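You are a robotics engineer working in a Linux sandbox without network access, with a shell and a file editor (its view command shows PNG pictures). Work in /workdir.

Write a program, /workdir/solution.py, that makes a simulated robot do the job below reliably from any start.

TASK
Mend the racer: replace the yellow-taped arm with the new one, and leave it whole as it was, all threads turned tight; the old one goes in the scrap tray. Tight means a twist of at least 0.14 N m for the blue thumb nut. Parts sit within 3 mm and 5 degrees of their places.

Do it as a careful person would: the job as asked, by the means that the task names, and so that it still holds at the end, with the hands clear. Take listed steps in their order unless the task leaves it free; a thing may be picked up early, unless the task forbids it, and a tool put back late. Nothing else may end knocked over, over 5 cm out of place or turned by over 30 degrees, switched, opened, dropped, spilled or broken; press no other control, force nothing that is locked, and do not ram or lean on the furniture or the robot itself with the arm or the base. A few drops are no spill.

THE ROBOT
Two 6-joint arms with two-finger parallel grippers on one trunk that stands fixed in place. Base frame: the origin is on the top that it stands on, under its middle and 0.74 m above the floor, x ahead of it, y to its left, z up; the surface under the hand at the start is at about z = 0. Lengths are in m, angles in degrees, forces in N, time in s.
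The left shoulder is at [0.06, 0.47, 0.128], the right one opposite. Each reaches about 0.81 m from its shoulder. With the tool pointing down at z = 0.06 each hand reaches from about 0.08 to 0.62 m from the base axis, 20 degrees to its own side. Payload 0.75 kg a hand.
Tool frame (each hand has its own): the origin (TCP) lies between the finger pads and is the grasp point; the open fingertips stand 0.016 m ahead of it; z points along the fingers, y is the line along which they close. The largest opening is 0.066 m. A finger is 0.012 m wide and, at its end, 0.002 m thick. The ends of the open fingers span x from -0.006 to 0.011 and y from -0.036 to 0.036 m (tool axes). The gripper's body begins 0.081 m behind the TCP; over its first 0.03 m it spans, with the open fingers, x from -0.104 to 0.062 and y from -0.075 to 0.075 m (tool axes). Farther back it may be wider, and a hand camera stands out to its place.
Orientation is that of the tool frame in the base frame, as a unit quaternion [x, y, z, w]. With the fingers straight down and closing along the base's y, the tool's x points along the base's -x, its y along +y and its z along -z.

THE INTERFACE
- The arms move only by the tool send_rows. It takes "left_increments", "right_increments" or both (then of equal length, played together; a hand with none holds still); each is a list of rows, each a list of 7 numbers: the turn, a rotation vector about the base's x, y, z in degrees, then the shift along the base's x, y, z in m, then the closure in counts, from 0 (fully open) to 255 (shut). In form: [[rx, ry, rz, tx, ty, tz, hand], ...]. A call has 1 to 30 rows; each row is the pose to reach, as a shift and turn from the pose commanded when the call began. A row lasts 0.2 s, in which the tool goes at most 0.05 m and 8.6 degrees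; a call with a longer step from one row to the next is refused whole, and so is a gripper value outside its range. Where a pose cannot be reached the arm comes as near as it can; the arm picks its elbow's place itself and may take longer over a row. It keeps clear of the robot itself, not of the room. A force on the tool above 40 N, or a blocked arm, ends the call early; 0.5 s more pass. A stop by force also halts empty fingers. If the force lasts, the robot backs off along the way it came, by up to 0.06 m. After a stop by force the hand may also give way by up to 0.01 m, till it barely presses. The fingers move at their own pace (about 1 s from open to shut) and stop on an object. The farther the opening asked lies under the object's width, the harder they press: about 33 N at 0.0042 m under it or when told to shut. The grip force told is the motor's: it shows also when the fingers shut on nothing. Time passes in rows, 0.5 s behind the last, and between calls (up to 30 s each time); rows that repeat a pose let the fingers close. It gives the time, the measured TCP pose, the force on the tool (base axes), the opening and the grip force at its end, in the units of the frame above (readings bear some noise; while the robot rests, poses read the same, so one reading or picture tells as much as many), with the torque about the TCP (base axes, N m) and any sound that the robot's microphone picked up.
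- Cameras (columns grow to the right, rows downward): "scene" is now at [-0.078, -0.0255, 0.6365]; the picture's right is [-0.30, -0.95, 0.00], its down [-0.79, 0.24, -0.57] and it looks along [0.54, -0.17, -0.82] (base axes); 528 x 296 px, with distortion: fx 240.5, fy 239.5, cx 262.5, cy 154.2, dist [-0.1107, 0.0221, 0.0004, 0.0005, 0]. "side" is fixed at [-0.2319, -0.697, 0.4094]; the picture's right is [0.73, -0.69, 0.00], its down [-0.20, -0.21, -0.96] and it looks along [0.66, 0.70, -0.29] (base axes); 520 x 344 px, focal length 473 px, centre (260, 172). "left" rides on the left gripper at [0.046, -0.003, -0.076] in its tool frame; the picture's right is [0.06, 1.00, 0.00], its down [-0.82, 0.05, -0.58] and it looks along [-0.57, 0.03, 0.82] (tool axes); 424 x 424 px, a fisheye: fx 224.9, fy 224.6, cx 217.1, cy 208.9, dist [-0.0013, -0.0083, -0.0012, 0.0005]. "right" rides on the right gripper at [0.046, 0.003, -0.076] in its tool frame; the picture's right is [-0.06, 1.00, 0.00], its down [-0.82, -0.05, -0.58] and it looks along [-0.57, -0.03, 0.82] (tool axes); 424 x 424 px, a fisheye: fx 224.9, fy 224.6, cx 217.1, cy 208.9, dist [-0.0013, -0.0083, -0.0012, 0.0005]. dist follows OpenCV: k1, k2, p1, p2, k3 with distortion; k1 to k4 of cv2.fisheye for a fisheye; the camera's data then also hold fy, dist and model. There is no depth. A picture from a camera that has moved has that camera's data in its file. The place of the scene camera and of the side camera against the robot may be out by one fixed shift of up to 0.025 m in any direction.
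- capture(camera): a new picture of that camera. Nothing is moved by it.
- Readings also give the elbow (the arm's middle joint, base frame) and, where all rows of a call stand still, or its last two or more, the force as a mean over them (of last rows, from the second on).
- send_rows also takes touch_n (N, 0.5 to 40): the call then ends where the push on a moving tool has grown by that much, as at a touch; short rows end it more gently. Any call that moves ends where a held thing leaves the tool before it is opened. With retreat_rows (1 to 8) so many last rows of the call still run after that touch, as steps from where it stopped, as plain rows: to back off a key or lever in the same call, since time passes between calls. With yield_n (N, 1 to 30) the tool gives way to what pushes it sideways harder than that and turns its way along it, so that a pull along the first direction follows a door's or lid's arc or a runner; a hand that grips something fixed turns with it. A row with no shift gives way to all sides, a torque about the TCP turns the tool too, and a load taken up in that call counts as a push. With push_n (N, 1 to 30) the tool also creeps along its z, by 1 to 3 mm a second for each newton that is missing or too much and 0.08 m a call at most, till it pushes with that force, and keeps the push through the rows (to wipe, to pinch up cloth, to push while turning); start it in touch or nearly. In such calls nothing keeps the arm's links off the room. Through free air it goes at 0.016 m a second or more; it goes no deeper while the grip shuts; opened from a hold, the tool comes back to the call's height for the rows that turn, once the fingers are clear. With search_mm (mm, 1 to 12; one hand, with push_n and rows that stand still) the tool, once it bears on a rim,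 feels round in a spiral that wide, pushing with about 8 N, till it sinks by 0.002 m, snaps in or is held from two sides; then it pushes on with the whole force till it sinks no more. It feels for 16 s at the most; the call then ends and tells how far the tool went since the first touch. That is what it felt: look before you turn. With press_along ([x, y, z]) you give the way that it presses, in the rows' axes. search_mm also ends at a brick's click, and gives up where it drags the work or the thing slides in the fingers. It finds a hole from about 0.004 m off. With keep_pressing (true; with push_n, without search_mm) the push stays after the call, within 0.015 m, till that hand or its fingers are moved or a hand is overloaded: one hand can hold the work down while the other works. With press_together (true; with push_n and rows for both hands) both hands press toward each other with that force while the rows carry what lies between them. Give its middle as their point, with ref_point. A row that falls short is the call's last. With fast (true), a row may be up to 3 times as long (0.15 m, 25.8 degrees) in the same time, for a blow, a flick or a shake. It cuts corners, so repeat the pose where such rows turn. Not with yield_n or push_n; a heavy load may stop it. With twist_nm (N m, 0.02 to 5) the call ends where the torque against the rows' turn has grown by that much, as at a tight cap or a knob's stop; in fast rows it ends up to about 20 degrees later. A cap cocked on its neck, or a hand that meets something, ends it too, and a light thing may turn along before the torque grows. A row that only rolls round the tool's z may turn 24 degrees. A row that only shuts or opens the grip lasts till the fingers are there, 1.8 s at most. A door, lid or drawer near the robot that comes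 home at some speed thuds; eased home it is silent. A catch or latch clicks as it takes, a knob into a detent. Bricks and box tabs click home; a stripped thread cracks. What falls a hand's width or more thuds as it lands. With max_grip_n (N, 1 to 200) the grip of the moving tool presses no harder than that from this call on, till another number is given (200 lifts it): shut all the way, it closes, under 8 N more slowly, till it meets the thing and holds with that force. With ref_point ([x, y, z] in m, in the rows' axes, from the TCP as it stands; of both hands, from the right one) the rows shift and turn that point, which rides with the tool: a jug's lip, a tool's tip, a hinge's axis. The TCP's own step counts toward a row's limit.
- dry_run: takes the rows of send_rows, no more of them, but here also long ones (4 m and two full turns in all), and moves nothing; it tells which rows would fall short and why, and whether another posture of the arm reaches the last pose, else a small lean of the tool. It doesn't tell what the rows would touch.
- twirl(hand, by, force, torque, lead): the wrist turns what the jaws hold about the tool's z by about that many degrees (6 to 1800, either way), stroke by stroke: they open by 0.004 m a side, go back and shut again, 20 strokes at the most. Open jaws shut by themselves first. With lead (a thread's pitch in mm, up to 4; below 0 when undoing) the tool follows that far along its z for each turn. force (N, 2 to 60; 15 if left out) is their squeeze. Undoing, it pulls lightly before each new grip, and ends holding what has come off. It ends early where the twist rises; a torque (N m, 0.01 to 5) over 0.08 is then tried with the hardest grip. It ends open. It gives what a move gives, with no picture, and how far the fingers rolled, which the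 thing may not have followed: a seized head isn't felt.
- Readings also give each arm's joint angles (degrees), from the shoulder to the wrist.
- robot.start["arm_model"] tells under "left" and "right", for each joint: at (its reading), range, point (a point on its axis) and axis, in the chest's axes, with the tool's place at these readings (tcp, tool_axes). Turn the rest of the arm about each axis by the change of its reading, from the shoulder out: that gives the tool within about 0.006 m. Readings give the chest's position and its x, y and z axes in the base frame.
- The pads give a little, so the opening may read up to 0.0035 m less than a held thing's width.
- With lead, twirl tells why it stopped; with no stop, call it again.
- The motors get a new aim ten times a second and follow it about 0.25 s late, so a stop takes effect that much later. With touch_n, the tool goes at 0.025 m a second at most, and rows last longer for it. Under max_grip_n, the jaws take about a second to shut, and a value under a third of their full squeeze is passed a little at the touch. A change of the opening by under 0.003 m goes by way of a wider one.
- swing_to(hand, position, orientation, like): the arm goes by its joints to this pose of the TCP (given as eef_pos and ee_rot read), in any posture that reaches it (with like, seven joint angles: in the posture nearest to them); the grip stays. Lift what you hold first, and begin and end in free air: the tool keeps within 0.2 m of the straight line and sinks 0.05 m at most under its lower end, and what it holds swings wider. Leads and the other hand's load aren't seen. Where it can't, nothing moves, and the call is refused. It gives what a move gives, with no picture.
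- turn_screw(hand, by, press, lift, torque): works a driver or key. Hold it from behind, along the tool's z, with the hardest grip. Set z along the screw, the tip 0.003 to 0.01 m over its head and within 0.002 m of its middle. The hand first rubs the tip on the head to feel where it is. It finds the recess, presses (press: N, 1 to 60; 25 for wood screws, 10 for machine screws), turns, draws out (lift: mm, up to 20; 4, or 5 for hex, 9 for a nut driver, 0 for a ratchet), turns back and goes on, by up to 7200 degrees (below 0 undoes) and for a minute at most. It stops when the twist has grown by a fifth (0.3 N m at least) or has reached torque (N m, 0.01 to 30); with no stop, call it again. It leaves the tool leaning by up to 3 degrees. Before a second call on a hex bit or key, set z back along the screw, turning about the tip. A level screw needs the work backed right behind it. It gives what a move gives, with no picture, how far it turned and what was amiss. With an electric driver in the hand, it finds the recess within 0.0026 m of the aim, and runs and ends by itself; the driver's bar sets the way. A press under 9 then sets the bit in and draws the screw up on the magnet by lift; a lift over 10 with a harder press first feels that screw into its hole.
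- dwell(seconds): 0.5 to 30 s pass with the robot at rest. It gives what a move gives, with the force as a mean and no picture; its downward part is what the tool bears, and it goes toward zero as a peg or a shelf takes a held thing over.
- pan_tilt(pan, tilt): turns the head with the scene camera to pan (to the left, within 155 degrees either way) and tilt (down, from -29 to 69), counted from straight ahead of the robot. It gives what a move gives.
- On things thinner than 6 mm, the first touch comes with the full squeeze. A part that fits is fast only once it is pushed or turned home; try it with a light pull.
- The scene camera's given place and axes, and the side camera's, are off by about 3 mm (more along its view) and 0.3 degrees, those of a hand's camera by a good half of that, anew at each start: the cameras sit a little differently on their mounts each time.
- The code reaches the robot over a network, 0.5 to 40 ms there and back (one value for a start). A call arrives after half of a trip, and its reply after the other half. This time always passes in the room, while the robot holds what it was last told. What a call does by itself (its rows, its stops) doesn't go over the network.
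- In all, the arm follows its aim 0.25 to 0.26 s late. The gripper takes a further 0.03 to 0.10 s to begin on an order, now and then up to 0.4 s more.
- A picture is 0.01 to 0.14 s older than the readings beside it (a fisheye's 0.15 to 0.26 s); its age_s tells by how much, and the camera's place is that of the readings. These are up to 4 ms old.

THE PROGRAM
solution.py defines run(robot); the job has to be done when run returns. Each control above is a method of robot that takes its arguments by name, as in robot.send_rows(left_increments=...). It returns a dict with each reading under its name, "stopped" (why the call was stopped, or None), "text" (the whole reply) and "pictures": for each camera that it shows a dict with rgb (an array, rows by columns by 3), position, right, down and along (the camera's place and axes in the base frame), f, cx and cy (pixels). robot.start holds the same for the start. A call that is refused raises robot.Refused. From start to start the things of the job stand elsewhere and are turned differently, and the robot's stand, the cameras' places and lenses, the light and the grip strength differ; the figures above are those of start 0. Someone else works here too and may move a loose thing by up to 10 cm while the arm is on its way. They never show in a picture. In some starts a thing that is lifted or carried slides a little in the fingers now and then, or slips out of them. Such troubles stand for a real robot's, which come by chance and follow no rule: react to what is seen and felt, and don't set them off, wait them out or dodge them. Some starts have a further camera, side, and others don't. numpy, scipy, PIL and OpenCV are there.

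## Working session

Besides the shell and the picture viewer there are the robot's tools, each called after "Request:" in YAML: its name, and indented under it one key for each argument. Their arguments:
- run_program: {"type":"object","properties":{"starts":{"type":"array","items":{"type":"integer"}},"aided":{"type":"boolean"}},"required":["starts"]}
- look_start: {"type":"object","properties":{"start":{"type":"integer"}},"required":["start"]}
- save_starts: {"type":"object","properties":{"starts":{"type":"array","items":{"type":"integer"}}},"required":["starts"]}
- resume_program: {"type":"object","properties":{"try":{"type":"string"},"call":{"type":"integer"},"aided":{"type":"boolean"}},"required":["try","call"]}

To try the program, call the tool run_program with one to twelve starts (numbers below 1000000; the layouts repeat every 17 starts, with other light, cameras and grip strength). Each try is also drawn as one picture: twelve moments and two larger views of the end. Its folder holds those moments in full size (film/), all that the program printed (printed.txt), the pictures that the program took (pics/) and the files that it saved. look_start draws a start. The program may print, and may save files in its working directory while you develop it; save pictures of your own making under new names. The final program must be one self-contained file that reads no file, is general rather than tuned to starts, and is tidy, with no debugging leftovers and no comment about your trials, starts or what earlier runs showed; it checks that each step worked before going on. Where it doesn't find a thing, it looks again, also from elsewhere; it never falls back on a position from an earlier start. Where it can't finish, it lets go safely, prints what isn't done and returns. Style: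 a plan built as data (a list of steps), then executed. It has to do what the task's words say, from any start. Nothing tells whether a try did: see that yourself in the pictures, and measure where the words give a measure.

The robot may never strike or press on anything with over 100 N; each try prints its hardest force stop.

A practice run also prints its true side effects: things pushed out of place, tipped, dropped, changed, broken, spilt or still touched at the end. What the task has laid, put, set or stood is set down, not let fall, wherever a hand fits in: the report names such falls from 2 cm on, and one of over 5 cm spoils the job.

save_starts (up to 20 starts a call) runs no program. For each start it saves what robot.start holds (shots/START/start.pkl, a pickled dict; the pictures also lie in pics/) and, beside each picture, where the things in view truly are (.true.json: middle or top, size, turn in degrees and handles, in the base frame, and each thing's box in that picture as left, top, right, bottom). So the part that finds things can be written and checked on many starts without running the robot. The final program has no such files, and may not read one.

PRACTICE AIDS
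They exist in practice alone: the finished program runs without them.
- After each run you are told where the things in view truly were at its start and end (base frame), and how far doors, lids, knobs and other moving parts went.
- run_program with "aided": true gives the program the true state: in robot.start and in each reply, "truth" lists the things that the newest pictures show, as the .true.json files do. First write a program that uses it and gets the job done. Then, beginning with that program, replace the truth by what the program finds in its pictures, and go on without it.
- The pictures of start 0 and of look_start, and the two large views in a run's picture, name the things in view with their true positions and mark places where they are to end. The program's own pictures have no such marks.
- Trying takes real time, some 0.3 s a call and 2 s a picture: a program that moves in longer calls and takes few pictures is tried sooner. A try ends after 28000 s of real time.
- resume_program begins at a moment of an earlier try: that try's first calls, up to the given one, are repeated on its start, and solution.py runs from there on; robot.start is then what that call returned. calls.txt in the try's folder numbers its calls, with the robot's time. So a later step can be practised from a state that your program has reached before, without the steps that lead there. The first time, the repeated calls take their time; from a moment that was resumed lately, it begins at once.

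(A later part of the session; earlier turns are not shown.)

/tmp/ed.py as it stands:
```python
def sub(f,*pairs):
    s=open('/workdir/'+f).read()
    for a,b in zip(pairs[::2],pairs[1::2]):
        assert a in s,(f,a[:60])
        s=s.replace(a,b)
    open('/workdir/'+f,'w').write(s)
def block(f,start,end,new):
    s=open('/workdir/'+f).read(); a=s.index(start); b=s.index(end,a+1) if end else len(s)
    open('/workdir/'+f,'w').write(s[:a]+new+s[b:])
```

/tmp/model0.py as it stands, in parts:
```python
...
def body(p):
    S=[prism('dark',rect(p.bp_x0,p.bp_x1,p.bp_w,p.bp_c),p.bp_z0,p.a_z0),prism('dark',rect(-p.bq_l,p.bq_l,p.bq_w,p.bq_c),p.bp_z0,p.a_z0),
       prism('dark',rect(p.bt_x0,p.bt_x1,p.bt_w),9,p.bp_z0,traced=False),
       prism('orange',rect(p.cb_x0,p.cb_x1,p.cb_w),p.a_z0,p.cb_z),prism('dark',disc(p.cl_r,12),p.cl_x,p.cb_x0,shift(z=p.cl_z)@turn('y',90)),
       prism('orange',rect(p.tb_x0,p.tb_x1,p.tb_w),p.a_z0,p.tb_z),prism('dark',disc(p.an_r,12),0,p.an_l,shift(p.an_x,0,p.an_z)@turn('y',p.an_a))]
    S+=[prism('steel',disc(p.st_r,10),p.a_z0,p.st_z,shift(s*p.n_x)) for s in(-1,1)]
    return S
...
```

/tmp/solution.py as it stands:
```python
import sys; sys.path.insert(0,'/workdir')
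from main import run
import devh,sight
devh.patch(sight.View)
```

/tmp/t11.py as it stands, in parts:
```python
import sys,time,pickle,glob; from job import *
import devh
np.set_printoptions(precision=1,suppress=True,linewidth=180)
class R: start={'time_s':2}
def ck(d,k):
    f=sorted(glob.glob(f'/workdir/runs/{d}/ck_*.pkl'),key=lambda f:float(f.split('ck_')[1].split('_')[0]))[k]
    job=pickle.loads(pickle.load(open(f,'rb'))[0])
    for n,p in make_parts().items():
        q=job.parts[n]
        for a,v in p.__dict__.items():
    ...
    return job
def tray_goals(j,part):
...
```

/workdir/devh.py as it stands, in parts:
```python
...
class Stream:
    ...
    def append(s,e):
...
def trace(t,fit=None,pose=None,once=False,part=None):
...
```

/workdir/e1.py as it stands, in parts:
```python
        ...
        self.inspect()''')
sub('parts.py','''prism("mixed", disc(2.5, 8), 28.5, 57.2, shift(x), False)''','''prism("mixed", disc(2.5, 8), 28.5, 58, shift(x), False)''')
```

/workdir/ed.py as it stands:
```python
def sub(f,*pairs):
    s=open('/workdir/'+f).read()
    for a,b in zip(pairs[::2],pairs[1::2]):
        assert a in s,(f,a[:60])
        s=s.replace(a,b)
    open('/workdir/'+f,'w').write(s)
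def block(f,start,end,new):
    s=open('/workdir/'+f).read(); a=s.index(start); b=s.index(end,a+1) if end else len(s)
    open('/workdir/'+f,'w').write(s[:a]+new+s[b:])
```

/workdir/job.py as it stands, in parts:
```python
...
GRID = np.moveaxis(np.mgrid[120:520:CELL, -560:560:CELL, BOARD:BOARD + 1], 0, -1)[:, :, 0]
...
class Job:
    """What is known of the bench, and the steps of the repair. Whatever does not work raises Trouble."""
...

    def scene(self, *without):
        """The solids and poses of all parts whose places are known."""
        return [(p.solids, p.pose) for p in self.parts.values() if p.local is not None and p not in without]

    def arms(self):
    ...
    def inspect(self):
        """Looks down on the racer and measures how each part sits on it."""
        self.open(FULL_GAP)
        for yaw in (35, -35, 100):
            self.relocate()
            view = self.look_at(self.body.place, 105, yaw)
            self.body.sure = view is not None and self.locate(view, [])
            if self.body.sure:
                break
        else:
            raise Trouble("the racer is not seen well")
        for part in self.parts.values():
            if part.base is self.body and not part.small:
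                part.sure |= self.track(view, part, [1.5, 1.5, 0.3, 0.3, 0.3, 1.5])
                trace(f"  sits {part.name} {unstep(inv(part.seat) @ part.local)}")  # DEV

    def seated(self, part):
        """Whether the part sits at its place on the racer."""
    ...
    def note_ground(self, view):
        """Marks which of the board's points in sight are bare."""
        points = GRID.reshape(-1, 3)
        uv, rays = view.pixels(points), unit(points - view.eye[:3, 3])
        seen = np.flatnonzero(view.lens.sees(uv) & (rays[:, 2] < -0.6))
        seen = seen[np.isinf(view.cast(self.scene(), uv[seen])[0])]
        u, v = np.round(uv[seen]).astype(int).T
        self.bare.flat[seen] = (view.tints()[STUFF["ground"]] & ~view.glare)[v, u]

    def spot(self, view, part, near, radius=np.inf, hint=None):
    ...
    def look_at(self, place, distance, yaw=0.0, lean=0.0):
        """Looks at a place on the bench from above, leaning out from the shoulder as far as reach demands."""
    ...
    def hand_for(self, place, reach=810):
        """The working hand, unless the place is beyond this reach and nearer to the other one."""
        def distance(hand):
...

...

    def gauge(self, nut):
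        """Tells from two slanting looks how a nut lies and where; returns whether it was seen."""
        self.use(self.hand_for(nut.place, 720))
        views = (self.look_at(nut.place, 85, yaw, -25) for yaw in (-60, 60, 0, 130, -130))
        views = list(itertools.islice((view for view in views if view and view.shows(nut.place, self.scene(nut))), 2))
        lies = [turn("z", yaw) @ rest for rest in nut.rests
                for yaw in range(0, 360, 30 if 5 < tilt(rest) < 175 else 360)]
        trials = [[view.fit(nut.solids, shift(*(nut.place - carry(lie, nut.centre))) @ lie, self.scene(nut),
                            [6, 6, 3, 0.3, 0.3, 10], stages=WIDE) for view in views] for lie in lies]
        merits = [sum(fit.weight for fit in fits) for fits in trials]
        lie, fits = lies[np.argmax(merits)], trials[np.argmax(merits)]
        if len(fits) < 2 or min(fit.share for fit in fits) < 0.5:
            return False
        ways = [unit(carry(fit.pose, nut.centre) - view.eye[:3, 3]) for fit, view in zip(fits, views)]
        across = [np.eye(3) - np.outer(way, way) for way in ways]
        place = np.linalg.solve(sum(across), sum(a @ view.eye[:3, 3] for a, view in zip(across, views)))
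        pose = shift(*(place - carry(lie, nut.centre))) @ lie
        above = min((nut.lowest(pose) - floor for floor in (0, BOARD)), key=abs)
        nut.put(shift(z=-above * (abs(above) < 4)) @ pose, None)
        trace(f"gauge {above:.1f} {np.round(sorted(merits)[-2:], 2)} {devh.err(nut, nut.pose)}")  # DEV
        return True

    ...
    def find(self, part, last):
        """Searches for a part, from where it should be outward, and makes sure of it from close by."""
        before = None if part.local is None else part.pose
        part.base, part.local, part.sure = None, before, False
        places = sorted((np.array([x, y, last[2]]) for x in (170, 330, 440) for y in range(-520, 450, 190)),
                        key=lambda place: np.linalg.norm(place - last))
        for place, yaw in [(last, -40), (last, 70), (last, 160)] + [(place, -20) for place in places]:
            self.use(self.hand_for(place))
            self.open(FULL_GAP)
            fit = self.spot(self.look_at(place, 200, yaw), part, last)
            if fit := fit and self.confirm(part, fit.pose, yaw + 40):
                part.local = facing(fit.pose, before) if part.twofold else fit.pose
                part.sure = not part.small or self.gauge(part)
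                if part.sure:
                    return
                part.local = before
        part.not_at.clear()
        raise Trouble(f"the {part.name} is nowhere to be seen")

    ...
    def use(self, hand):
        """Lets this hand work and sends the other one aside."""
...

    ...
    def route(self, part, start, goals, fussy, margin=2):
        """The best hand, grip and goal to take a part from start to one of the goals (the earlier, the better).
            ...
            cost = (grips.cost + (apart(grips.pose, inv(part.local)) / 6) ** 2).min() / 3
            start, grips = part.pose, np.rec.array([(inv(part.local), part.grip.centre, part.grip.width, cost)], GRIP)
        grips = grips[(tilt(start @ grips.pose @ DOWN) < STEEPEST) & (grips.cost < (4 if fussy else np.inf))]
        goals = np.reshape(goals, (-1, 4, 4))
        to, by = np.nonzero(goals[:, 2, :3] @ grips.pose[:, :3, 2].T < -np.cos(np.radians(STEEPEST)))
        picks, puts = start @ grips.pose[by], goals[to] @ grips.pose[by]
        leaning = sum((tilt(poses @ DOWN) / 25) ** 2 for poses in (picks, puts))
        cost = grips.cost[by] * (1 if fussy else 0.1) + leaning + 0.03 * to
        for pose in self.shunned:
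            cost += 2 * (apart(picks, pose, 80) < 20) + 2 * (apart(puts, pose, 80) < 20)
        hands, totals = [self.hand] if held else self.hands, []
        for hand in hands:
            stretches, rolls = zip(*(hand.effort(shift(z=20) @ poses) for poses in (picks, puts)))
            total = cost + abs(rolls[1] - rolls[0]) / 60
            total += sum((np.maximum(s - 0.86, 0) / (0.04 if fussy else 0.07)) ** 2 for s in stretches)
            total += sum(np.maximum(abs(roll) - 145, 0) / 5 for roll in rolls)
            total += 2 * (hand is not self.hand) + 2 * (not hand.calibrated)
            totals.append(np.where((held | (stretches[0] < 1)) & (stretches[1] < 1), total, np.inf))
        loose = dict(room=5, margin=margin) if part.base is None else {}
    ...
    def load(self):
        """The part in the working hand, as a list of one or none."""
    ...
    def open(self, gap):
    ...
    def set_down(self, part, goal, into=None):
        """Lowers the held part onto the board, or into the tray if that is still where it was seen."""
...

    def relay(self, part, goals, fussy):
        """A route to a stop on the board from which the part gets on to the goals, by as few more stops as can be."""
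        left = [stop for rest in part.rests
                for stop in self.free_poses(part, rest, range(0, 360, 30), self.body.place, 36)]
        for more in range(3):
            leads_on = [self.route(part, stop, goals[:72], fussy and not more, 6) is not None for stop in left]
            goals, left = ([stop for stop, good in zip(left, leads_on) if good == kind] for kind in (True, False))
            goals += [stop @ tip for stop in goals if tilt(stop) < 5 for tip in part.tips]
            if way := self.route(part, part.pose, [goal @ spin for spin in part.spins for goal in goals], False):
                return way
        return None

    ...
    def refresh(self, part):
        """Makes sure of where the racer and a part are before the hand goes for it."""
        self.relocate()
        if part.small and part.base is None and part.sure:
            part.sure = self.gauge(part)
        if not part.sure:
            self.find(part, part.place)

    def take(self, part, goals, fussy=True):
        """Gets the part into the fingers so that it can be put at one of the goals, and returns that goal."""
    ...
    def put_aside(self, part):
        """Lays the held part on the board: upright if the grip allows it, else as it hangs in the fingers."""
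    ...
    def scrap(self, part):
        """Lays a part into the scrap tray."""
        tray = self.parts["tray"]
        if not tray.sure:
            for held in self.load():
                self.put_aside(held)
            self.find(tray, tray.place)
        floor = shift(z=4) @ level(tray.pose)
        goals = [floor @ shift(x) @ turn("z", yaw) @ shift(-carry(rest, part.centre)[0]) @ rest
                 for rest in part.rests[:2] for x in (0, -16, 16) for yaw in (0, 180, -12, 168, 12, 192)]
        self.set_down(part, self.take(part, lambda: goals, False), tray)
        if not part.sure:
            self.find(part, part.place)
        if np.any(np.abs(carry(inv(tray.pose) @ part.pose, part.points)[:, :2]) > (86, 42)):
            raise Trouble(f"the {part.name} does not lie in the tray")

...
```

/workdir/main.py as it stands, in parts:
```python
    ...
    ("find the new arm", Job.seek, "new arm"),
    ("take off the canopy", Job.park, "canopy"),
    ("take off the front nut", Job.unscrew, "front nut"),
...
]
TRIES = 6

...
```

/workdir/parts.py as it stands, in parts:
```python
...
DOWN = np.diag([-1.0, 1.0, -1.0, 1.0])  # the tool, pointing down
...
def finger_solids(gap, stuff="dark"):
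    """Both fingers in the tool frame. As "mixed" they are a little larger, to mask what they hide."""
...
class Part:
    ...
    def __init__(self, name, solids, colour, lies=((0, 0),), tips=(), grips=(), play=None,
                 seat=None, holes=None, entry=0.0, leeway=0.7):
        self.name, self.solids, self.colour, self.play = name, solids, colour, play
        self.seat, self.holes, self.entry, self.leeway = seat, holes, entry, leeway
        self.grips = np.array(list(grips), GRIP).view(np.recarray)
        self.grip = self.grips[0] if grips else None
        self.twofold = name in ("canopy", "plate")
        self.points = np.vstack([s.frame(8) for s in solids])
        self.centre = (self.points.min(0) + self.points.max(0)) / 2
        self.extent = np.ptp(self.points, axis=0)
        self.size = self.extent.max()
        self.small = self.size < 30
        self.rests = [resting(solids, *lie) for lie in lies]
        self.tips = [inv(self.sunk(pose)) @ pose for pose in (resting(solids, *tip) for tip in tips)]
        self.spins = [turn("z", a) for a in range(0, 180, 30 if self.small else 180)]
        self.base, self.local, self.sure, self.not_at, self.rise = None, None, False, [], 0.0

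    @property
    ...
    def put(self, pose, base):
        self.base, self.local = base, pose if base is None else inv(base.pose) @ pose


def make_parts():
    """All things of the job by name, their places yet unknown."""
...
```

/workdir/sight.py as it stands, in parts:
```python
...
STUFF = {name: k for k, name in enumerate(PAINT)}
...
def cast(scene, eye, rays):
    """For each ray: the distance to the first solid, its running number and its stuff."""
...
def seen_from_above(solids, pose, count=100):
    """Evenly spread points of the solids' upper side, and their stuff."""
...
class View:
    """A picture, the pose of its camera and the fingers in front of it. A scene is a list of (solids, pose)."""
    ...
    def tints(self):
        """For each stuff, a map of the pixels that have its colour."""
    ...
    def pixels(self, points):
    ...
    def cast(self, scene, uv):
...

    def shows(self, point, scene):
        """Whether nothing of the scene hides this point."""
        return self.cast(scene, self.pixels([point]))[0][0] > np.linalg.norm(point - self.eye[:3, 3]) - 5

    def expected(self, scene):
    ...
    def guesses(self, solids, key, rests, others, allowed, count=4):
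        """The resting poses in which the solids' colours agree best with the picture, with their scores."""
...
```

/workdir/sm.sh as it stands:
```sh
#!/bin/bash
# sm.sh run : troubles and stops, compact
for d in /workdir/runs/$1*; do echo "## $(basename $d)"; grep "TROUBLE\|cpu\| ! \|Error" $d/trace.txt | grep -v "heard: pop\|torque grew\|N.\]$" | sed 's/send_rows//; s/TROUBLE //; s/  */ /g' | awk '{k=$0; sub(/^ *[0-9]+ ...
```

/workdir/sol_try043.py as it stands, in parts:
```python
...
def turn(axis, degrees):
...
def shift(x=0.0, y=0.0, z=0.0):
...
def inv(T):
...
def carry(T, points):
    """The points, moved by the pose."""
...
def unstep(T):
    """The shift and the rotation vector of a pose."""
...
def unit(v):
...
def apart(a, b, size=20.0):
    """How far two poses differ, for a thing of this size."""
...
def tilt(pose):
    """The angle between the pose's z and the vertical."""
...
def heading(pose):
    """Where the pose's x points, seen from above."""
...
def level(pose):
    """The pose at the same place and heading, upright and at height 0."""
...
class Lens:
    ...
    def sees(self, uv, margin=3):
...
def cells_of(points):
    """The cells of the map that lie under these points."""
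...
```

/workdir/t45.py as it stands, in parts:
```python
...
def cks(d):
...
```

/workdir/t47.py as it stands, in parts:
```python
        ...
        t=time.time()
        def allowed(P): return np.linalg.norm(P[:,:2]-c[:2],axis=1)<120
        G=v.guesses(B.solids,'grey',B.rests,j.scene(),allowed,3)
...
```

```bash
cd /workdir && python3 - <<'E'
from ed import sub
sub('t47.py','''def allowed(P): return np.linalg.norm(P[:,:2]-c[:2],axis=1)<120''','''around=cv2.blur(np.float32(j.bare),(15,15))
        def allowed(P): return (around[cells_of(P)]>0.5)''')
E
(python3 t47.py runs/04[12]_* runs/036_* > o1.txt & python3 t47.py runs/039_* runs/038_* > o2.txt; wait); cat o1.txt o2.txt | cut -c5-
```

```text
start3006 14 31 265 [(0.77, -3.0, 0.0, 0), (0.68, -5.0, 1.0, 0), (0.38, -15.0, 5.0, 150)] 0.4
start3006 14 33 182 [(0.73, -5.0, -3.0, 10), (0.7, -3.0, -4.0, 10), (0.59, -7.0, -3.0, 150)] 0.4
start3008 16 34 267 [(0.79, -4.0, -1.0, 0), (0.71, -6.0, -4.0, 10), (0.35, -2.0, -5.0, 150)] 0.4
start3008 16 36 217 [(0.87, -6.0, -4.0, 10), (0.85, -4.0, -1.0, 0), (0.6, -4.0, -5.0, 40)] 0.6
start3010 1 31 322 [(0.33, -5.0, -3.0, 10), (0.31, -7.0, -2.0, 10), (0.28, 9.0, -7.0, 140)] 0.5
start3010 1 33 266 [(0.45, -1.0, 2.0, 170), (0.39, -3.0, -2.0, 10), (0.36, -1.0, -3.0, 30)] 0.3
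start3010 1 35 179 [(0.5, -0.0, -7.0, 50), (0.48, -1.0, 2.0, 160), (0.44, -3.0, -2.0, 10)] 0.2
start3011 2 33 264 [(0.79, -0.0, -1.0, 0), (0.76, -2.0, -4.0, 170), (0.49, -4.0, -4.0, 140)] 0.2
start3011 2 36 177 [(0.71, -2.0, -4.0, 0), (0.69, -0.0, -1.0, 0), (0.59, -2.0, -9.0, 130)] 0.3
start3013 4 31 264 [(0.28, -4.0, 1.0, 0), (0.22, -6.0, -2.0, 10), (0.21, -4.0, -4.0, 40)] 0.3
start3013 4 33 175 [(0.34, 0.0, -4.0, 60), (0.28, 4.0, 6.0, 100), (0.27, -2.0, -6.0, 30)] 0.4
start3017 8 31 263 [(0.75, -0.0, -0.0, 0), (0.66, -2.0, -4.0, 0), (0.36, -4.0, -1.0, 40)] 0.4
start3005 13 31 319 [(0.78, -5.0, -0.0, 0), (0.69, -7.0, -4.0, 0), (0.51, -205.0, 149.0, 90)] 0.6
start3005 13 33 263 [(0.76, -1.0, -0.0, 0), (0.68, -3.0, 0.0, 0), (0.33, -4.0, -3.0, 40)] 0.4
start3007 15 31 324 [(0.78, -7.0, -2.0, 0), (0.7, -5.0, -3.0, 0), (0.66, -212.0, 149.0, 100)] 0.7
start3007 15 33 268 [(0.72, -3.0, -2.0, 0), (0.65, -1.0, 1.0, 0), (0.3, -5.0, 1.0, 40)] 0.4
start3016 7 33 267 [(0.86, -4.0, -0.0, 10), (0.84, -3.0, -1.0, 0), (0.4, -6.0, -2.0, 40)] 0.4
start3034 8 31 266 [(0.83, -1.0, -1.0, 0), (0.82, -3.0, -1.0, 0), (0.35, -3.0, -4.0, 40)] 0.4
start3034 8 34 266 [(0.84, -1.0, -2.0, 10), (0.82, -3.0, -1.0, 0), (0.55, -3.0, -4.0, 40)] 0.5
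start3034 8 37 260 [(0.81, -1.0, -1.0, 0), (0.79, -3.0, -1.0, 0), (0.49, 1.0, -0.0, 40)] 0.3
start0 0 29 321 [(0.75, -206.0, 151.0, 90), (0.77, -5.0, -2.0, 0), (0.73, -206.0, 149.0, 90)] 0.4
start0 0 31 265 [(0.79, -5.0, -2.0, 0), (0.69, -3.0, 2.0, 0), (0.29, -1.0, -1.0, 40)] 0.3
start0 0 33 196 [(0.68, -5.0, -6.0, 0), (0.63, -3.0, -2.0, 0), (0.53, -5.0, -1.0, 40)] 0.3
start10 10 30 266 [(0.7, -4.0, -2.0, 0), (0.68, -2.0, 1.0, 0), (0.29, -5.0, 1.0, 40)] 0.4
start3 3 31 324 [(0.78, -5.0, 0.0, 0), (0.71, -3.0, -0.0, 0), (0.62, -210.0, 133.0, 80)] 0.6
start3 3 33 268 [(0.75, -3.0, -0.0, 0), (0.71, -5.0, 0.0, 0), (0.28, -3.0, 3.0, 40)] 0.3
start3 3 35 205 [(0.66, -3.0, -5.0, 20), (0.64, -5.0, -8.0, 20), (0.44, -7.0, -4.0, 150)] 0.3
start4 4 31 265 [(0.3, -2.0, -1.0, 0), (0.26, -4.0, -4.0, 20), (0.19, -2.0, -5.0, 40)] 0.4
start4 4 33 175 [(0.31, -2.0, -6.0, 50), (0.26, -2.0, -1.0, 10), (0.26, -1.0, -8.0, 40)] 0.3
start2005 16 33 266 [(0.8, -4.0, -1.0, 0), (0.69, -6.0, -0.0, 0), (0.3, -6.0, -4.0, 40)] 0.5
start2005 16 35 217 [(0.85, -6.0, -4.0, 10), (0.85, -4.0, -1.0, 0), (0.6, -8.0, -1.0, 40)] 0.5
start2006 0 29 321 [(0.71, -5.0, -2.0, 0), (0.72, -3.0, 2.0, 0), (0.45, -206.0, 153.0, 90)] 0.5
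start2006 0 31 267 [(0.76, -5.0, -2.0, 0), (0.69, -3.0, 2.0, 0), (0.3, -2.0, -1.0, 40)] 0.3
start2006 0 33 199 [(0.74, -5.0, -2.0, 0), (0.71, -3.0, -2.0, 0), (0.58, -2.0, -1.0, 40)] 0.3
start2008 2 33 267 [(0.85, -3.0, -1.0, 0), (0.76, -5.0, -0.0, 0), (0.49, -1.0, -5.0, 140)] 0.3
start2008 2 36 180 [(0.71, -1.0, -5.0, 170), (0.66, 1.0, -1.0, 0), (0.57, -1.0, -9.0, 120)] 0.3
start2008 2 38 182 [(0.75, -1.0, -5.0, 170), (0.72, 1.0, -1.0, 0), (0.54, -1.0, -9.0, 120)] 0.4
start2010 4 31 264 [(0.29, 0.0, 1.0, 0), (0.25, -3.0, -3.0, 40), (0.22, -6.0, -2.0, 0)] 0.3
start2010 4 33 174 [(0.36, 1.0, -3.0, 60), (0.31, 5.0, 7.0, 100), (0.3, 0.0, 2.0, 170)] 0.3
start2016 10 32 266 [(0.71, -2.0, 0.0, 0), (0.63, -4.0, -3.0, 0), (0.28, -0.0, -3.0, 40)] 0.4
start2018 12 31 321 [(0.7, -6.0, -3.0, 10), (0.62, -8.0, 0.0, 0), (0.53, -211.0, 126.0, 80)] 0.5
start2018 12 33 265 [(0.78, -0.0, 0.0, 0), (0.69, -2.0, -3.0, 0), (0.35, -4.0, -0.0, 40)] 0.3
start2020 14 31 265 [(0.8, -3.0, -0.0, 0), (0.74, -5.0, 0.0, 0), (0.41, -11.0, 4.0, 150)] 0.5
start2020 14 33 183 [(0.79, -5.0, -4.0, 10), (0.77, -3.0, -0.0, 10), (0.65, -7.0, 0.0, 150)] 0.5
start2030 7 31 272 [(0.81, -3.0, -0.0, 0), (0.75, -5.0, 0.0, 0), (0.32, -5.0, -3.0, 40)] 0.5
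start2000 11 31 267 [(0.8, -3.0, -1.0, 0), (0.71, -4.0, -1.0, 0), (0.38, -5.0, -4.0, 40)] 0.4
start2000 11 33 201 [(0.79, -5.0, -4.0, 20), (0.7, -6.0, -5.0, 20), (0.68, -7.0, -1.0, 160)] 0.3
start2003 14 31 267 [(0.78, -5.0, -2.0, 0), (0.68, -3.0, 1.0, 0), (0.47, -11.0, 2.0, 140)] 0.3
start2003 14 33 188 [(0.77, -5.0, -2.0, 0), (0.77, -3.0, -3.0, 10), (0.64, -7.0, -2.0, 150)] 0.5
start2007 1 33 269 [(0.46, -1.0, -1.0, 10), (0.42, -1.0, -6.0, 50), (0.41, -3.0, -1.0, 0)] 0.3
start2007 1 35 182 [(0.51, -1.0, -6.0, 50), (0.47, -2.0, 3.0, 160), (0.45, -3.0, -1.0, 10)] 0.3
start2013 7 31 265 [(0.79, -4.0, -1.0, 10), (0.73, -2.0, 2.0, 0), (0.38, -6.0, 1.0, 40)] 0.4
start2014 8 31 266 [(0.75, -1.0, -1.0, 0), (0.64, -3.0, -1.0, 0), (0.36, -3.0, -4.0, 40)] 0.3
start2014 8 34 266 [(0.82, -3.0, -5.0, 0), (0.81, -1.0, -1.0, 0), (0.53, 1.0, -4.0, 40)] 0.5
start2014 8 37 258 [(0.75, -1.0, -1.0, 0), (0.71, -3.0, -4.0, 10), (0.51, -3.0, -5.0, 140)] 0.4
start2015 9 29 319 [(0.73, -5.0, -0.0, 0), (0.67, -206.0, 154.0, 90), (0.65, -206.0, 148.0, 80)] 0.6
start2015 9 31 264 [(0.71, 1.0, 3.0, 0), (0.6, -5.0, -0.0, 0), (0.34, -2.0, 0.0, 40)] 0.3
start2015 9 34 264 [(0.77, -1.0, -0.0, 20), (0.76, 1.0, 3.0, 0), (0.67, -5.0, -1.0, 160)] 0.4
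start2015 9 37 257 [(0.7, -5.0, -1.0, 170), (0.67, -3.0, 3.0, 0), (0.59, -2.0, 0.0, 30)] 0.4
start2015 9 40 275 [(0.78, -5.0, -0.0, 0), (0.7, -3.0, 3.0, 0), (0.53, -2.0, 0.0, 40)] 0.4
start2015 9 42 255 [(0.75, 1.0, 3.0, 0), (0.62, -1.0, 4.0, 0), (0.27, -2.0, 0.0, 40)] 0.4
start2015 9 44 315 [(0.79, -5.0, 3.0, 170), (0.77, -3.0, 3.0, 0), (0.61, -199.0, 188.0, 90)] 0.6
start2015 9 48 300 [(0.73, 3.0, 8.0, 20), (0.7, 5.0, 7.0, 0), (0.6, -1.0, 7.0, 160)] 0.3
```

```bash
cd /workdir && python3 - <<'E'
from ed import sub
sub('parts.py','''        self.base, self.local, self.sure, self.not_at, self.rise = None, None, False, [], 0.0
''','''        self.base, self.local, self.sure, self.gone, self.not_at, self.rise = None, None, False, False, [], 0.0
''','''        self.base, self.local = base, pose if base is None else inv(base.pose) @ pose
''','''        self.base, self.local, self.gone = base, pose if base is None else inv(base.pose) @ pose, False
''')
sub('job.py','''    def scene(self, *without):
        """The solids and poses of all parts whose places are known."""
        return [(p.solids, p.pose) for p in self.parts.values() if p.local is not None and p not in without]
''','''    def known(self, *without):
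        """The parts whose places are known."""
        return [p for p in self.parts.values() if p.local is not None and not p.gone and p not in without]

    def scene(self, *without):
        """The solids and poses of the known parts."""
        return [(part.solids, part.pose) for part in self.known(*without)]
''','''        """Marks which of the board's points in sight are bare."""
        points = GRID.reshape(-1, 3)
        uv, rays = view.pixels(points), unit(points - view.eye[:3, 3])
        seen = np.flatnonzero(view.lens.sees(uv) & (rays[:, 2] < -0.6))
        seen = seen[np.isinf(view.cast(self.scene(), uv[seen])[0])]
        u, v = np.round(uv[seen]).astype(int).T
        self.bare.flat[seen] = (view.tints()[STUFF["ground"]] & ~view.glare)[v, u]
''','''        """Marks which of the board's points in sight are bare, and which loose parts have gone from their places."""
        def bare_among(points, *without):
            seen = np.flatnonzero(unit(points - view.eye[:3, 3])[:, 2] < -0.6)
            seen = seen[view.shows(points[seen], self.scene(*without))]
            u, v = np.round(view.pixels(points[seen])).astype(int).T
            return seen, ground[v, u]

        ground = view.tints()[STUFF["ground"]] & ~view.glare
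        for part in self.known(self.body):
            if part.base is None and part.sure:
                seen, bare = bare_among(seen_from_above(part.solids, part.pose, 100)[0], part)
                part.gone = len(seen) > 60 and bare.mean() > 0.45
                trace(f"GONE {part.name} {len(seen)} {bare.mean():.2f}") if part.gone else 0  # DEV
        seen, bare = bare_among(GRID.reshape(-1, 3))
        self.bare.flat[seen] = bare
''','''        views = list(itertools.islice((view for view in views if view and view.shows(nut.place, self.scene(nut))), 2))
''','''        views = (view for view in views if view and view.shows([nut.place], self.scene(nut), 5)[0])
        views = list(itertools.islice(views, 2))
''','''        part.base, part.local, part.sure = None, before, False
''','''        part.base, part.local, part.sure, part.gone = None, before, False, False
''','''        for part in self.parts.values():
            if part.local is not None and part not in without:
                local = carry(inv(part.pose), points)
                local = local[(abs(local - part.centre) < part.extent / 2 + limit).all(1)]
                distances += [solid.distance(local, limit) for solid in part.solids if len(local)]
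''','''        for part in self.known(*without):
            local = carry(inv(part.pose), points)
            local = local[(abs(local - part.centre) < part.extent / 2 + limit).all(1)]
            distances += [solid.distance(local, limit) for solid in part.solids if len(local)]
''','''        for pose in self.shunned:
            cost += 2 * (apart(picks, pose, 80) < 20) + 2 * (apart(puts, pose, 80) < 20)
''','''        failed = [sum(apart(poses, pose, 80) < 20 for pose in self.shunned) for poses in (picks, puts)]
        cost += np.where(part.base is None and failed[0] > 1, np.inf, 2 * sum(failed))
''','''    def relay(self, part, goals, fussy):''','''    def note_block(self, block):
        """Looks for the board's small block for a spare arm, so that the hands and the parts keep off it."""
        def allowed(places):
            amid_board = cv2.blur(np.float32(self.bare), (15, 15))[cells_of(places)] > 0.5
            return amid_board & (np.linalg.norm(places[:, :2] - place[:2], axis=1) < 160)

        place = self.body.place + [40, -190, 0]
        self.use(self.hand_for(place))
        for view in filter(None, (self.look_at(place, 200, yaw) for yaw in (-40, 70))):
            for score, pose in view.guesses(block.solids, block.colour, block.rests, self.scene(block), allowed, 1):
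                trace(f"block {score:.2f} {unstep(inv(self.body.pose) @ pose).round()}")  # DEV
                if score > 0.25:
                    return block.put(pose, None)

    def relay(self, part, goals, fussy):''','''        """Makes sure of where the racer and a part are before the hand goes for it."""
''','''        """Makes sure of where the racer, a part and whatever has been moved are, before the hand goes for the part."""
''','''        if not part.sure:
            self.find(part, part.place)

    def take(''','''        if part.gone or not part.sure:
            self.find(part, part.place)
        for other in self.parts.values():
            if other.gone and not self.load():
                with contextlib.suppress(Trouble):
                    self.find(other, other.place)

    def take(''','''        """Lays a part into the scrap tray."""
        tray = self.parts["tray"]
        if not tray.sure:
            for held in self.load():
                self.put_aside(held)
            self.find(tray, tray.place)
        floor = shift(z=4) @ level(tray.pose)
        goals = [floor @ shift(x) @ turn("z", yaw) @ shift(-carry(rest, part.centre)[0]) @ rest
                 for rest in part.rests[:2] for x in (0, -16, 16) for yaw in (0, 180, -12, 168, 12, 192)]
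        self.set_down(part, self.take(part, lambda: goals, False), tray)
''','''        """Lays a part into the scrap tray."""
        def goals():
            return [level(tray.pose) @ shift(x, 0, 4) @ turn("z", yaw) @ shift(-carry(rest, part.centre)[0]) @ rest
                    for rest in part.rests[:2] for x in (0, -16, 16) for yaw in (0, 180, -12, 168, 12, 192)]

        tray = self.parts["tray"]
        if not tray.sure:
            for held in self.load():
                self.put_aside(held)
            self.find(tray, tray.place)
        self.set_down(part, self.take(part, goals, False), tray)
''')
sub('sight.py','''    def shows(self, point, scene):
        """Whether nothing of the scene hides this point."""
        return self.cast(scene, self.pixels([point]))[0][0] > np.linalg.norm(point - self.eye[:3, 3]) - 5
''','''    def shows(self, points, scene, depth=0.0):
        """For each point: whether it is in the picture and lies at most this deep behind anything of the scene."""
        uv = self.pixels(points)
        return self.lens.sees(uv) & (self.cast(scene, uv)[0] > np.linalg.norm(points - self.eye[:3, 3], axis=1) - depth)
''')
sub('main.py','''    ("take off the canopy"''','''    ("look for the block on the board", Job.note_block, "block"),
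    ("take off the canopy"''','TRIES = 6','TRIES = 8')
E
grep -n "shows(" *.py | grep -v "^solution\|^sol_\|^t[0-9]" | head; cat build.py; cat > t48.py <<'E'
from t45 import *
d='042_start3007'; C=cks(d); V=views(d)
def ck3(d,k):
    j=ck(d,k) if False else None
    f=sorted(glob.glob(f'/workdir/runs/{d}/ck_*.pkl'),key=lambda f:float(f.split('ck_')[1].split('_')[0]))[k]
    job=pickle.loads(pickle.load(open(f,'rb'))[0])
    for n,p in make_parts().items():
        q=job.parts.setdefault(n,p)
        for a,v in p.__dict__.items():
            if a not in ('base','local','sure','seat') or a not in q.__dict__: setattr(q,a,v)
    return job
for i in (5,11,12):
    j=ck3(d,i)
    for s,e in V:
        n0=int(s['tag'][1:])
        if C[i][0]<n0<=C[i+1][0] and s['o']['right_grip_force']<3:
            v=View(s['pic'],e,[(finger_solids(1000*s['o']['right_finger_gap'],'mixed'),e@inv(j.hand.mount))]); b=j.bare.copy()
            t=time.time(); j.note_ground(v); print(i,n0,[n for n,p in j.parts.items() if p.gone],(b!=j.bare).sum(),round(time.time()-t,2))
j=ck3(d,11); P=j.parts['plate']
w=j.route(P,P.pose,[j.body.pose@P.seat],True); print(w[1].cost,heading(P.pose@w[1].pose))
for k in range(5):
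    j.shunned.append(P.pose@w[1].pose); t=time.time()
    w=j.route(P,P.pose,[j.body.pose@P.seat],True) or j.relay(P,[j.body.pose@P.seat],True); print(w[1].cost,w[1].width,heading(P.pose@w[1].pose),tilt(P.pose@w[1].pose@DOWN),time.time()-t)
E
python3 t48.py
```

```text
job.py:137:            seen = seen[view.shows(points[seen], self.scene(*without))]
job.py:214:        views = (view for view in views if view and view.shows([nut.place], self.scene(nut), 5)[0])
sight.py:106:    def shows(self, points, scene, depth=0.0):
"""build.py [dev]: writes solution.py"""
import sys,re
dev='dev' in sys.argv
if dev:
    open('/workdir/solution.py','w').write("import sys; sys.path.insert(0,'/workdir')\nfrom main import run\nimport devh,sight\ndevh.patch(sight.View)\n"); sys.exit()
out=[open('/workdir/head.txt').read().rstrip('\n')+'\n\n']
for m in ('geo','sight','parts','hand','job','main'):
    L=[l for l in open(f'/workdir/{m}.py').read().split('\n') if not l.rstrip().endswith('# DEV') and not re.match(r'from (geo|sight|parts|hand|job) import',l)]
    out.append('\n'.join(L).strip('\n')+'\n\n\n')
s=re.sub(r'\n{4,}','\n\n\n',''.join(out)).rstrip('\n')+'\n'
open('/workdir/solution.py','w').write(s)
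5 215 [] 72 0.09
5 217 [] 27 0.08
5 230 [] 272 0.08
11 334 [] 36 0.08
11 336 [] 15 0.08
11 351 ['plate', 'front nut'] 216 0.09
11 355 ['plate', 'front nut'] 139 0.08
11 358 ['plate', 'front nut'] 114 0.08
11 362 ['plate', 'front nut'] 101 0.07
11 364 ['plate', 'front nut'] 30 0.07
11 392 ['plate', 'front nut'] 124 0.07
11 397 ['plate', 'front nut'] 96 0.07
12 402 ['front nut'] 51 0.08
12 406 ['front nut'] 88 0.07
12 409 ['front nut'] 120 0.08
12 411 ['front nut'] 62 0.07
12 415 ['front nut'] 67 0.07
12 419 ['front nut'] 90 0.07
12 424 ['front nut'] 89 0.07
12 426 ['front nut'] 30 0.07
12 440 ['front nut'] 137 0.07
12 445 ['front nut'] 63 0.07
12 448 ['front nut'] 143 0.08
12 452 ['front nut'] 27 0.07
12 456 ['front nut'] 68 0.07
12 461 ['front nut'] 15 0.06
12 463 ['front nut'] 17 0.06
12 489 ['front nut'] 40 0.08
0.0 -179.83549450883584
0.0 29.8 0.16450549116416927 0.0998738100641207 0.019417524337768555
0.0 29.8 -179.83549450883584 0.0998738100641207 0.01878976821899414
0.0 29.8 0.16450549116416927 0.0998738100641207 0.01924896240234375
5.0 29.8 -89.83549207914491 0.0998738100641207 2.1424765586853027
5.0 29.8 90.16450792085509 0.0998738100641207 2.1501553058624268
```

```bash
cd /workdir && : > inject.txt && python3 build.py dev
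```

```text
(no output)
```

Request:
run_program:
  starts: [4020,4025,2014,3007,3013,3010]
  aided: true

```text
start 4020: the program ran to its end; ended at 2043 s after 1122 calls; force stops 5, the hardest at 58 N; side effects: none; picture: runs/044_start4020/film.png
truly, at the start (base frame, m): arm middle [0.377, -0.222, 0.038], turned -45.0 degrees; arm middle [0.377, -0.127, 0.038], turned 45.0 degrees; arm middle [0.283, -0.128, 0.038], turned 135.0 degrees; arm middle [0.467, -0.494, 0.016], turned -122.0 degrees; silver clamp plate middle [0.33, -0.175, 0.041], turned -90.0 degrees; orange canopy middle [0.33, -0.175, 0.051], turned -90.0 degrees; yellow-taped arm middle [0.283, -0.222, 0.038], turned -135.0 degrees; scrap top [0.42, 0.03, 0.013], turned -90.0 degrees; landing pad middle [0.366, 0.32, 0.001], its own corners [[0.208, 0.487, 0.001], [0.205, 0.16, 0.001], [0.535, 0.162, 0.001], [0.425, 0.343, 0.001]], 88% lying open; racer body middle [0.334, -0.175, 0.034], turned -90.0 degrees; green repair board middle [0.33, -0.175, 0.014], turned -90.0 degrees; brown wire reel middle [0.699, 0.385, 0.377], turned 90.0 degrees; racer leaflet middle [0.588, -0.165, 0.133], turned -89.0 degrees; orange wire reel middle [0.699, 0.305, 0.377], turned 90.0 degrees; grey wire reel middle [0.699, 0.215, 0.377], turned 90.0 degrees; scrap tray middle [0.42, 0.03, 0.023], turned -90.0 degrees
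truly, at the end (base frame, m): arm middle [0.197, -0.433, 0.037], turned -123.0 degrees; arm middle [0.289, -0.418, 0.038], turned -36.0 degrees; arm middle [0.275, -0.324, 0.038], turned 54.0 degrees; arm middle [0.183, -0.337, 0.037], turned 142.0 degrees; silver clamp plate middle [0.236, -0.378, 0.041], turned -172.0 degrees; orange canopy middle [0.235, -0.378, 0.05], turned -172.0 degrees; yellow-taped arm middle [0.423, 0.023, 0.034], turned -90.0 degrees; scrap top [0.42, 0.03, 0.013], turned -90.0 degrees; racer body middle [0.236, -0.382, 0.034], turned -172.0 degrees; landing pad middle [0.366, 0.32, 0.001], its own corners [[0.208, 0.487, 0.001], [0.205, 0.16, 0.001], [0.535, 0.162, 0.001], [0.425, 0.343, 0.001]], 88% lying open; green repair board middle [0.331, -0.175, 0.014], turned -90.0 degrees
The racer is mended.

start 4025: the program ran to its end; ended at 684 s after 336 calls; force stops 0; side effects: none; picture: runs/044_start4025/film.png
truly, at the start (base frame, m): arm middle [0.377, -0.172, 0.038], turned -45.0 degrees; arm middle [0.377, -0.078, 0.038], turned 45.0 degrees; arm middle [0.283, -0.078, 0.038], turned 135.0 degrees; arm middle [0.287, -0.34, 0.03], turned 146.0 degrees; silver clamp plate middle [0.33, -0.125, 0.041], turned -90.0 degrees; orange canopy middle [0.33, -0.125, 0.051], turned -90.0 degrees; yellow-taped arm middle [0.283, -0.172, 0.038], turned -135.0 degrees; scrap top [0.42, 0.08, 0.013], turned -90.0 degrees; racer body middle [0.334, -0.125, 0.034], turned -90.0 degrees; scrap tray middle [0.42, 0.08, 0.023], turned -90.0 degrees; green repair board middle [0.33, -0.125, 0.014], turned -90.0 degrees; racer leaflet middle [0.595, -0.06, 0.133], turned -87.0 degrees; landing pad middle [0.366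, 0.37, 0.001], its own corners [[0.209, 0.537, 0.001], [0.205, 0.21, 0.001], [0.535, 0.212, 0.001], [0.425, 0.393, 0.001]], 88% lying open; blue wire reel middle [0.699, -0.485, 0.377], turned 90.0 degrees
truly, at the end (base frame, m): arm middle [0.374, -0.174, 0.044], turned -35.0 degrees; arm middle [0.38, -0.077, 0.044], turned 47.0 degrees; arm middle [0.26, -0.057, 0.059], turned 142.0 degrees; arm middle [0.287, -0.34, 0.03], turned 146.0 degrees; silver clamp plate middle [0.261, 0.088, 0.016], turned 90.0 degrees; blue thumb nut middle [0.327, -0.213, 0.016], turned -145.0 degrees; blue thumb nut middle [0.367, -0.253, 0.016], turned -145.0 degrees; orange canopy middle [0.262, 0.026, 0.023], turned -90.0 degrees; yellow-taped arm middle [0.26, -0.194, 0.059], turned -143.0 degrees; scrap top [0.42, 0.08, 0.013], turned -90.0 degrees; landing pad middle [0.366, 0.37, 0.001], its own corners [[0.209, 0.537, 0.001], [0.205, 0.21, 0.001], [0.535, 0.212, 0.001], [0.425, 0.393, 0.001]], 88% lying open; racer body middle [0.323, -0.125, 0.042], turned -102.0 degrees; green repair board middle [0.33, -0.125, 0.014], turned -90.0 degrees; scrap tray middle [0.42, 0.08, 0.023], turned -90.0 degrees
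Could not lay the taped arm in the scrap tray: the racer is not where it was.
Not done: lay the taped arm in the scrap tray; put in the new arm; see that arm 1 sits on its pins; see that arm 2 sits on its pins; see that arm 3 sits on its pins; put on the clamp plate; set the front nut on its stud; run the front nut on loosely; set the rear nut on its stud; run the rear nut on loosely; see that the clamp plate lies flat; set new arm straight; set arm 1 straight; set arm 2 straight; set arm 3 straight; run the rear nut down; run the front nut down; turn the front nut tight; turn the rear nut tight; see that the clamp plate still sits right; put on the canopy

start 2014: the program ran to its end; ended at 1424 s after 775 calls; force stops 0; side effects: none; picture: runs/044_start2014/film.png
truly, at the start (base frame, m): arm middle [0.377, -0.222, 0.038], turned -45.0 degrees; arm middle [0.377, -0.127, 0.038], turned 45.0 degrees; arm middle [0.283, -0.128, 0.038], turned 135.0 degrees; arm middle [0.467, -0.494, 0.016], turned -122.0 degrees; silver clamp plate middle [0.33, -0.175, 0.041], turned -90.0 degrees; orange canopy middle [0.33, -0.175, 0.051], turned -90.0 degrees; yellow-taped arm middle [0.283, -0.222, 0.038], turned -135.0 degrees; scrap top [0.42, 0.03, 0.013], turned -90.0 degrees; landing pad middle [0.366, 0.32, 0.001], its own corners [[0.208, 0.487, 0.001], [0.205, 0.16, 0.001], [0.535, 0.162, 0.001], [0.425, 0.343, 0.001]], 88% lying open; racer body middle [0.334, -0.175, 0.034], turned -90.0 degrees; green repair board middle [0.33, -0.175, 0.014], turned -90.0 degrees; orange wire reel middle [0.699, 0.305, 0.377], turned 90.0 degrees; grey wire reel middle [0.699, 0.215, 0.377], turned 90.0 degrees; racer leaflet middle [0.588,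 -0.165, 0.133], turned -89.0 degrees
truly, at the end (base frame, m): arm middle [0.377, -0.222, 0.038], turned -44.0 degrees; arm middle [0.377, -0.127, 0.038], turned 45.0 degrees; arm middle [0.283, -0.127, 0.038], turned 135.0 degrees; arm middle [0.282, -0.222, 0.038], turned -135.0 degrees; silver clamp plate middle [0.329, -0.174, 0.041], turned -91.0 degrees; blue thumb nut middle [0.286, -0.175, 0.043], turned -161.0 degrees; orange canopy middle [0.33, -0.175, 0.051], turned -91.0 degrees; yellow-taped arm middle [0.421, 0.023, 0.034], turned -102.0 degrees; scrap top [0.419, 0.03, 0.013], turned -90.0 degrees; landing pad middle [0.366, 0.32, 0.001], its own corners [[0.208, 0.487, 0.001], [0.205, 0.16, 0.001], [0.535, 0.162, 0.001], [0.425, 0.343, 0.001]], 88% lying open; racer body middle [0.334, -0.175, 0.034], turned -91.0 degrees; green repair board middle [0.33, -0.175, 0.014], turned -90.0 degrees
The racer is mended.

start 3007: the program ran to its end; ended at 1197 s after 691 calls; force stops 0; side effects: none; picture: runs/044_start3007/film.png
truly, at the start (base frame, m): arm middle [0.377, -0.172, 0.038], turned -45.0 degrees; arm middle [0.377, -0.078, 0.038], turned 45.0 degrees; arm middle [0.283, -0.078, 0.038], turned 135.0 degrees; arm middle [0.249, -0.338, 0.03], turned -22.0 degrees; silver clamp plate middle [0.33, -0.125, 0.041], turned -90.0 degrees; orange canopy middle [0.33, -0.125, 0.051], turned -90.0 degrees; yellow-taped arm middle [0.283, -0.172, 0.038], turned -135.0 degrees; scrap top [0.42, 0.08, 0.013], turned -90.0 degrees; racer body middle [0.334, -0.125, 0.034], turned -90.0 degrees; scrap tray middle [0.42, 0.08, 0.023], turned -90.0 degrees; green repair board middle [0.33, -0.125, 0.014], turned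 -90.0 degrees; racer leaflet middle [0.596, -0.164, 0.133], turned -91.0 degrees; landing pad middle [0.366, 0.37, 0.001], its own corners [[0.209, 0.537, 0.001], [0.205, 0.21, 0.001], [0.535, 0.212, 0.001], [0.425, 0.393, 0.001]], 88% lying open
truly, at the end (base frame, m): arm middle [0.377, -0.173, 0.038], turned -45.0 degrees; arm middle [0.378, -0.078, 0.038], turned 45.0 degrees; arm middle [0.283, -0.077, 0.038], turned 135.0 degrees; arm middle [0.282, -0.171, 0.038], turned -136.0 degrees; silver clamp plate middle [0.33, -0.124, 0.041], turned -91.0 degrees; orange canopy middle [0.33, -0.125, 0.051], turned -91.0 degrees; yellow-taped arm middle [0.419, 0.067, 0.034], turned -97.0 degrees; scrap top [0.42, 0.08, 0.013], turned -90.0 degrees; landing pad middle [0.366, 0.37, 0.001], its own corners [[0.209, 0.537, 0.001], [0.205, 0.21, 0.001], [0.535, 0.212, 0.001], [0.425, 0.393, 0.001]], 88% lying open; racer body middle [0.334, -0.125, 0.034], turned -91.0 degrees; green repair board middle [0.33, -0.125, 0.014], turned -90.0 degrees; scrap tray middle [0.42, 0.08, 0.023], turned -90.0 degrees
The racer is mended.

start 3013: the program ran to its end; ended at 1393 s after 775 calls; force stops 0; side effects: none; picture: runs/044_start3013/film.png
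truly, at the start (base frame, m): arm middle [0.377, -0.072, 0.038], turned -45.0 degrees; arm middle [0.377, 0.022, 0.038], turned 45.0 degrees; arm middle [0.283, 0.022, 0.038], turned 135.0 degrees; arm middle [0.405, -0.2, 0.038], turned -109.0 degrees; silver clamp plate middle [0.33, -0.025, 0.041], turned -90.0 degrees; orange canopy middle [0.33, -0.025, 0.051], turned -90.0 degrees; yellow-taped arm middle [0.283, -0.072, 0.038], turned -135.0 degrees; scrap top [0.42, 0.18, 0.013], turned -90.0 degrees; scrap tray middle [0.42, 0.18, 0.023], turned -90.0 degrees; racer body middle [0.334, -0.025, 0.034], turned -90.0 degrees; green repair board middle [0.33, -0.025, 0.014], turned -90.0 degrees; racer leaflet middle [0.595, -0.026, 0.133], turned -92.0 degrees; landing pad middle [0.366, 0.47, 0.001], its own corners [[0.209, 0.637, 0.001], [0.205, 0.31, 0.001], [0.535, 0.312, 0.001], [0.425, 0.493, 0.001]], 88% lying open
truly, at the end (base frame, m): arm middle [0.376, -0.073, 0.038], turned -45.0 degrees; arm middle [0.377, 0.022, 0.038], turned 45.0 degrees; arm middle [0.282, 0.022, 0.038], turned 135.0 degrees; arm middle [0.282, -0.073, 0.038], turned -135.0 degrees; silver clamp plate middle [0.329, -0.024, 0.041], turned -91.0 degrees; blue thumb nut middle [0.285, -0.025, 0.043], turned 157.0 degrees; blue thumb nut middle [0.373, -0.026, 0.043], turned 97.0 degrees; orange canopy middle [0.329, -0.025, 0.051], turned -91.0 degrees; yellow-taped arm middle [0.422, 0.178, 0.034], turned -103.0 degrees; scrap top [0.42, 0.18, 0.013], turned -90.0 degrees; landing pad middle [0.366, 0.47, 0.001], its own corners [[0.209, 0.637, 0.001], [0.205, 0.31, 0.001], [0.535, 0.312, 0.001], [0.425, 0.493, 0.001]], 88% lying open; scrap tray middle [0.42, 0.18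, 0.023], turned -90.0 degrees
The racer is mended.

start 3010: the program ran to its end; ended at 1191 s after 696 calls; force stops 0; side effects: none; picture: runs/044_start3010/film.png
truly, at the start (base frame, m): arm middle [0.377, -0.172, 0.038], turned -45.0 degrees; arm middle [0.377, -0.077, 0.038], turned 45.0 degrees; arm middle [0.283, -0.078, 0.038], turned 135.0 degrees; arm middle [0.397, -0.298, 0.038], turned -72.0 degrees; silver clamp plate middle [0.33, -0.125, 0.041], turned -90.0 degrees; orange canopy middle [0.33, -0.125, 0.051], turned -90.0 degrees; yellow-taped arm middle [0.283, -0.172, 0.038], turned -135.0 degrees; scrap top [0.42, 0.08, 0.013], turned -90.0 degrees; scrap tray middle [0.42, 0.08, 0.023], turned -90.0 degrees; racer body middle [0.334, -0.125, 0.034], turned -90.0 degrees; green repair board middle [0.33, -0.125, 0.014], turned -90.0 degrees; racer leaflet middle [0.607, -0.209, 0.133], turned -93.0 degrees; landing pad middle [0.366, 0.37, 0.001], its own corners [[0.208, 0.537, 0.001], [0.205, 0.21, 0.001], [0.535, 0.212, 0.001], [0.425, 0.393, 0.001]], 88% lying open; blue wire reel middle [0.699, -0.485, 0.377], turned 90.0 degrees
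truly, at the end (base frame, m): arm middle [0.377, -0.172, 0.038], turned -45.0 degrees; arm middle [0.377, -0.078, 0.038], turned 45.0 degrees; arm middle [0.283, -0.077, 0.038], turned 134.0 degrees; arm middle [0.282, -0.172, 0.038], turned -135.0 degrees; silver clamp plate middle [0.329, -0.124, 0.041], turned -91.0 degrees; orange canopy middle [0.33, -0.125, 0.051], turned -90.0 degrees; yellow-taped arm middle [0.418, 0.068, 0.034], turned -97.0 degrees; scrap top [0.42, 0.08, 0.013], turned -90.0 degrees; landing pad middle [0.366, 0.37, 0.001], its own corners [[0.208, 0.537, 0.001], [0.205, 0.21, 0.001], [0.535, 0.212, 0.001], [0.425, 0.393, 0.001]], 88% lying open; racer body middle [0.334, -0.125, 0.034], turned -91.0 degrees; green repair board middle [0.33, -0.125, 0.014], turned -90.0 degrees; scrap tray middle [0.42, 0.08, 0.023], turned -90.0 degrees
The racer is mended.
```

```bash
cd /workdir && python3 build.py && ./sm.sh 044 2>&1 | cut -c1-190 | head -120
```

```text
## 044_start2014
500 set the rear nut on its stud: the rear nut is not where it was
760 ! ['heard: snap']
775 cpu 135
## 044_start3007
309 put on the clamp plate: the plate has slid in the fingers
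678 ! ['heard: snap']
691 cpu 82
## 044_start3010
683 ! ['heard: snap']
696 cpu 78
## 044_start3013
760 ! ['heard: snap']
775 cpu 88
## 044_start4020
50 take off the canopy: the racer is not where it was
128 take off the front nut: the racer is not where it was
153 ! ['stopped in row 5 (right hand): the force on the tool passed its limit at 46 N (the readings are from after
153 take off the rear nut: a move was stopped: stopped in row 5 (right hand): the force on the tool passed its lim
167 ! ['stopped in row 5 (right hand): the force on the tool passed its limit at 46 N (the readings are from after
167 take off the rear nut: a move was stopped: stopped in row 5 (right hand): the force on the tool passed its lim
179 ! ['stopped in row 5 (right hand): the force on the tool passed its limit at 44 N (the readings are from after
179 take off the rear nut: a move was stopped: stopped in row 5 (right hand): the force on the tool passed its lim
201 take off the rear nut: the racer is not where it was
344 ! ['stopped in row 8 (right hand): the held thing left the tool; the commanded pose is now the measured one']
344 put in the new arm: a move was stopped: stopped in row 8 (right hand): the held thing left the tool; the comma
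365 put in the new arm: the new arm has slid in the fingers
501 put in the new arm: the new arm does not go onto its place
515 put in the new arm: the new arm has slid in the fingers
805 ! ['stopped in row 4 (right hand): the force on the tool passed its limit at 58 N (the readings are from after
805 set arm 2 straight: a move was stopped: stopped in row 4 (right hand): the force on the tool passed its limit 
812 ! ['stopped in row 5 (right hand): the force on the tool passed its limit at 57 N (the readings are from after
812 set arm 2 straight: a move was stopped: stopped in row 5 (right hand): the force on the tool passed its limit 
868 run the rear nut down: the racer is not where it was x2
952 turn the front nut tight: the racer is not where it was x3
1111 ! ['heard: snap']
1122 cpu 227
## 044_start4025
224 take off the clamp plate: the racer is not where it was
255 lay the taped arm in the scrap tray: the racer is not where it was x8
336 cpu 94
```

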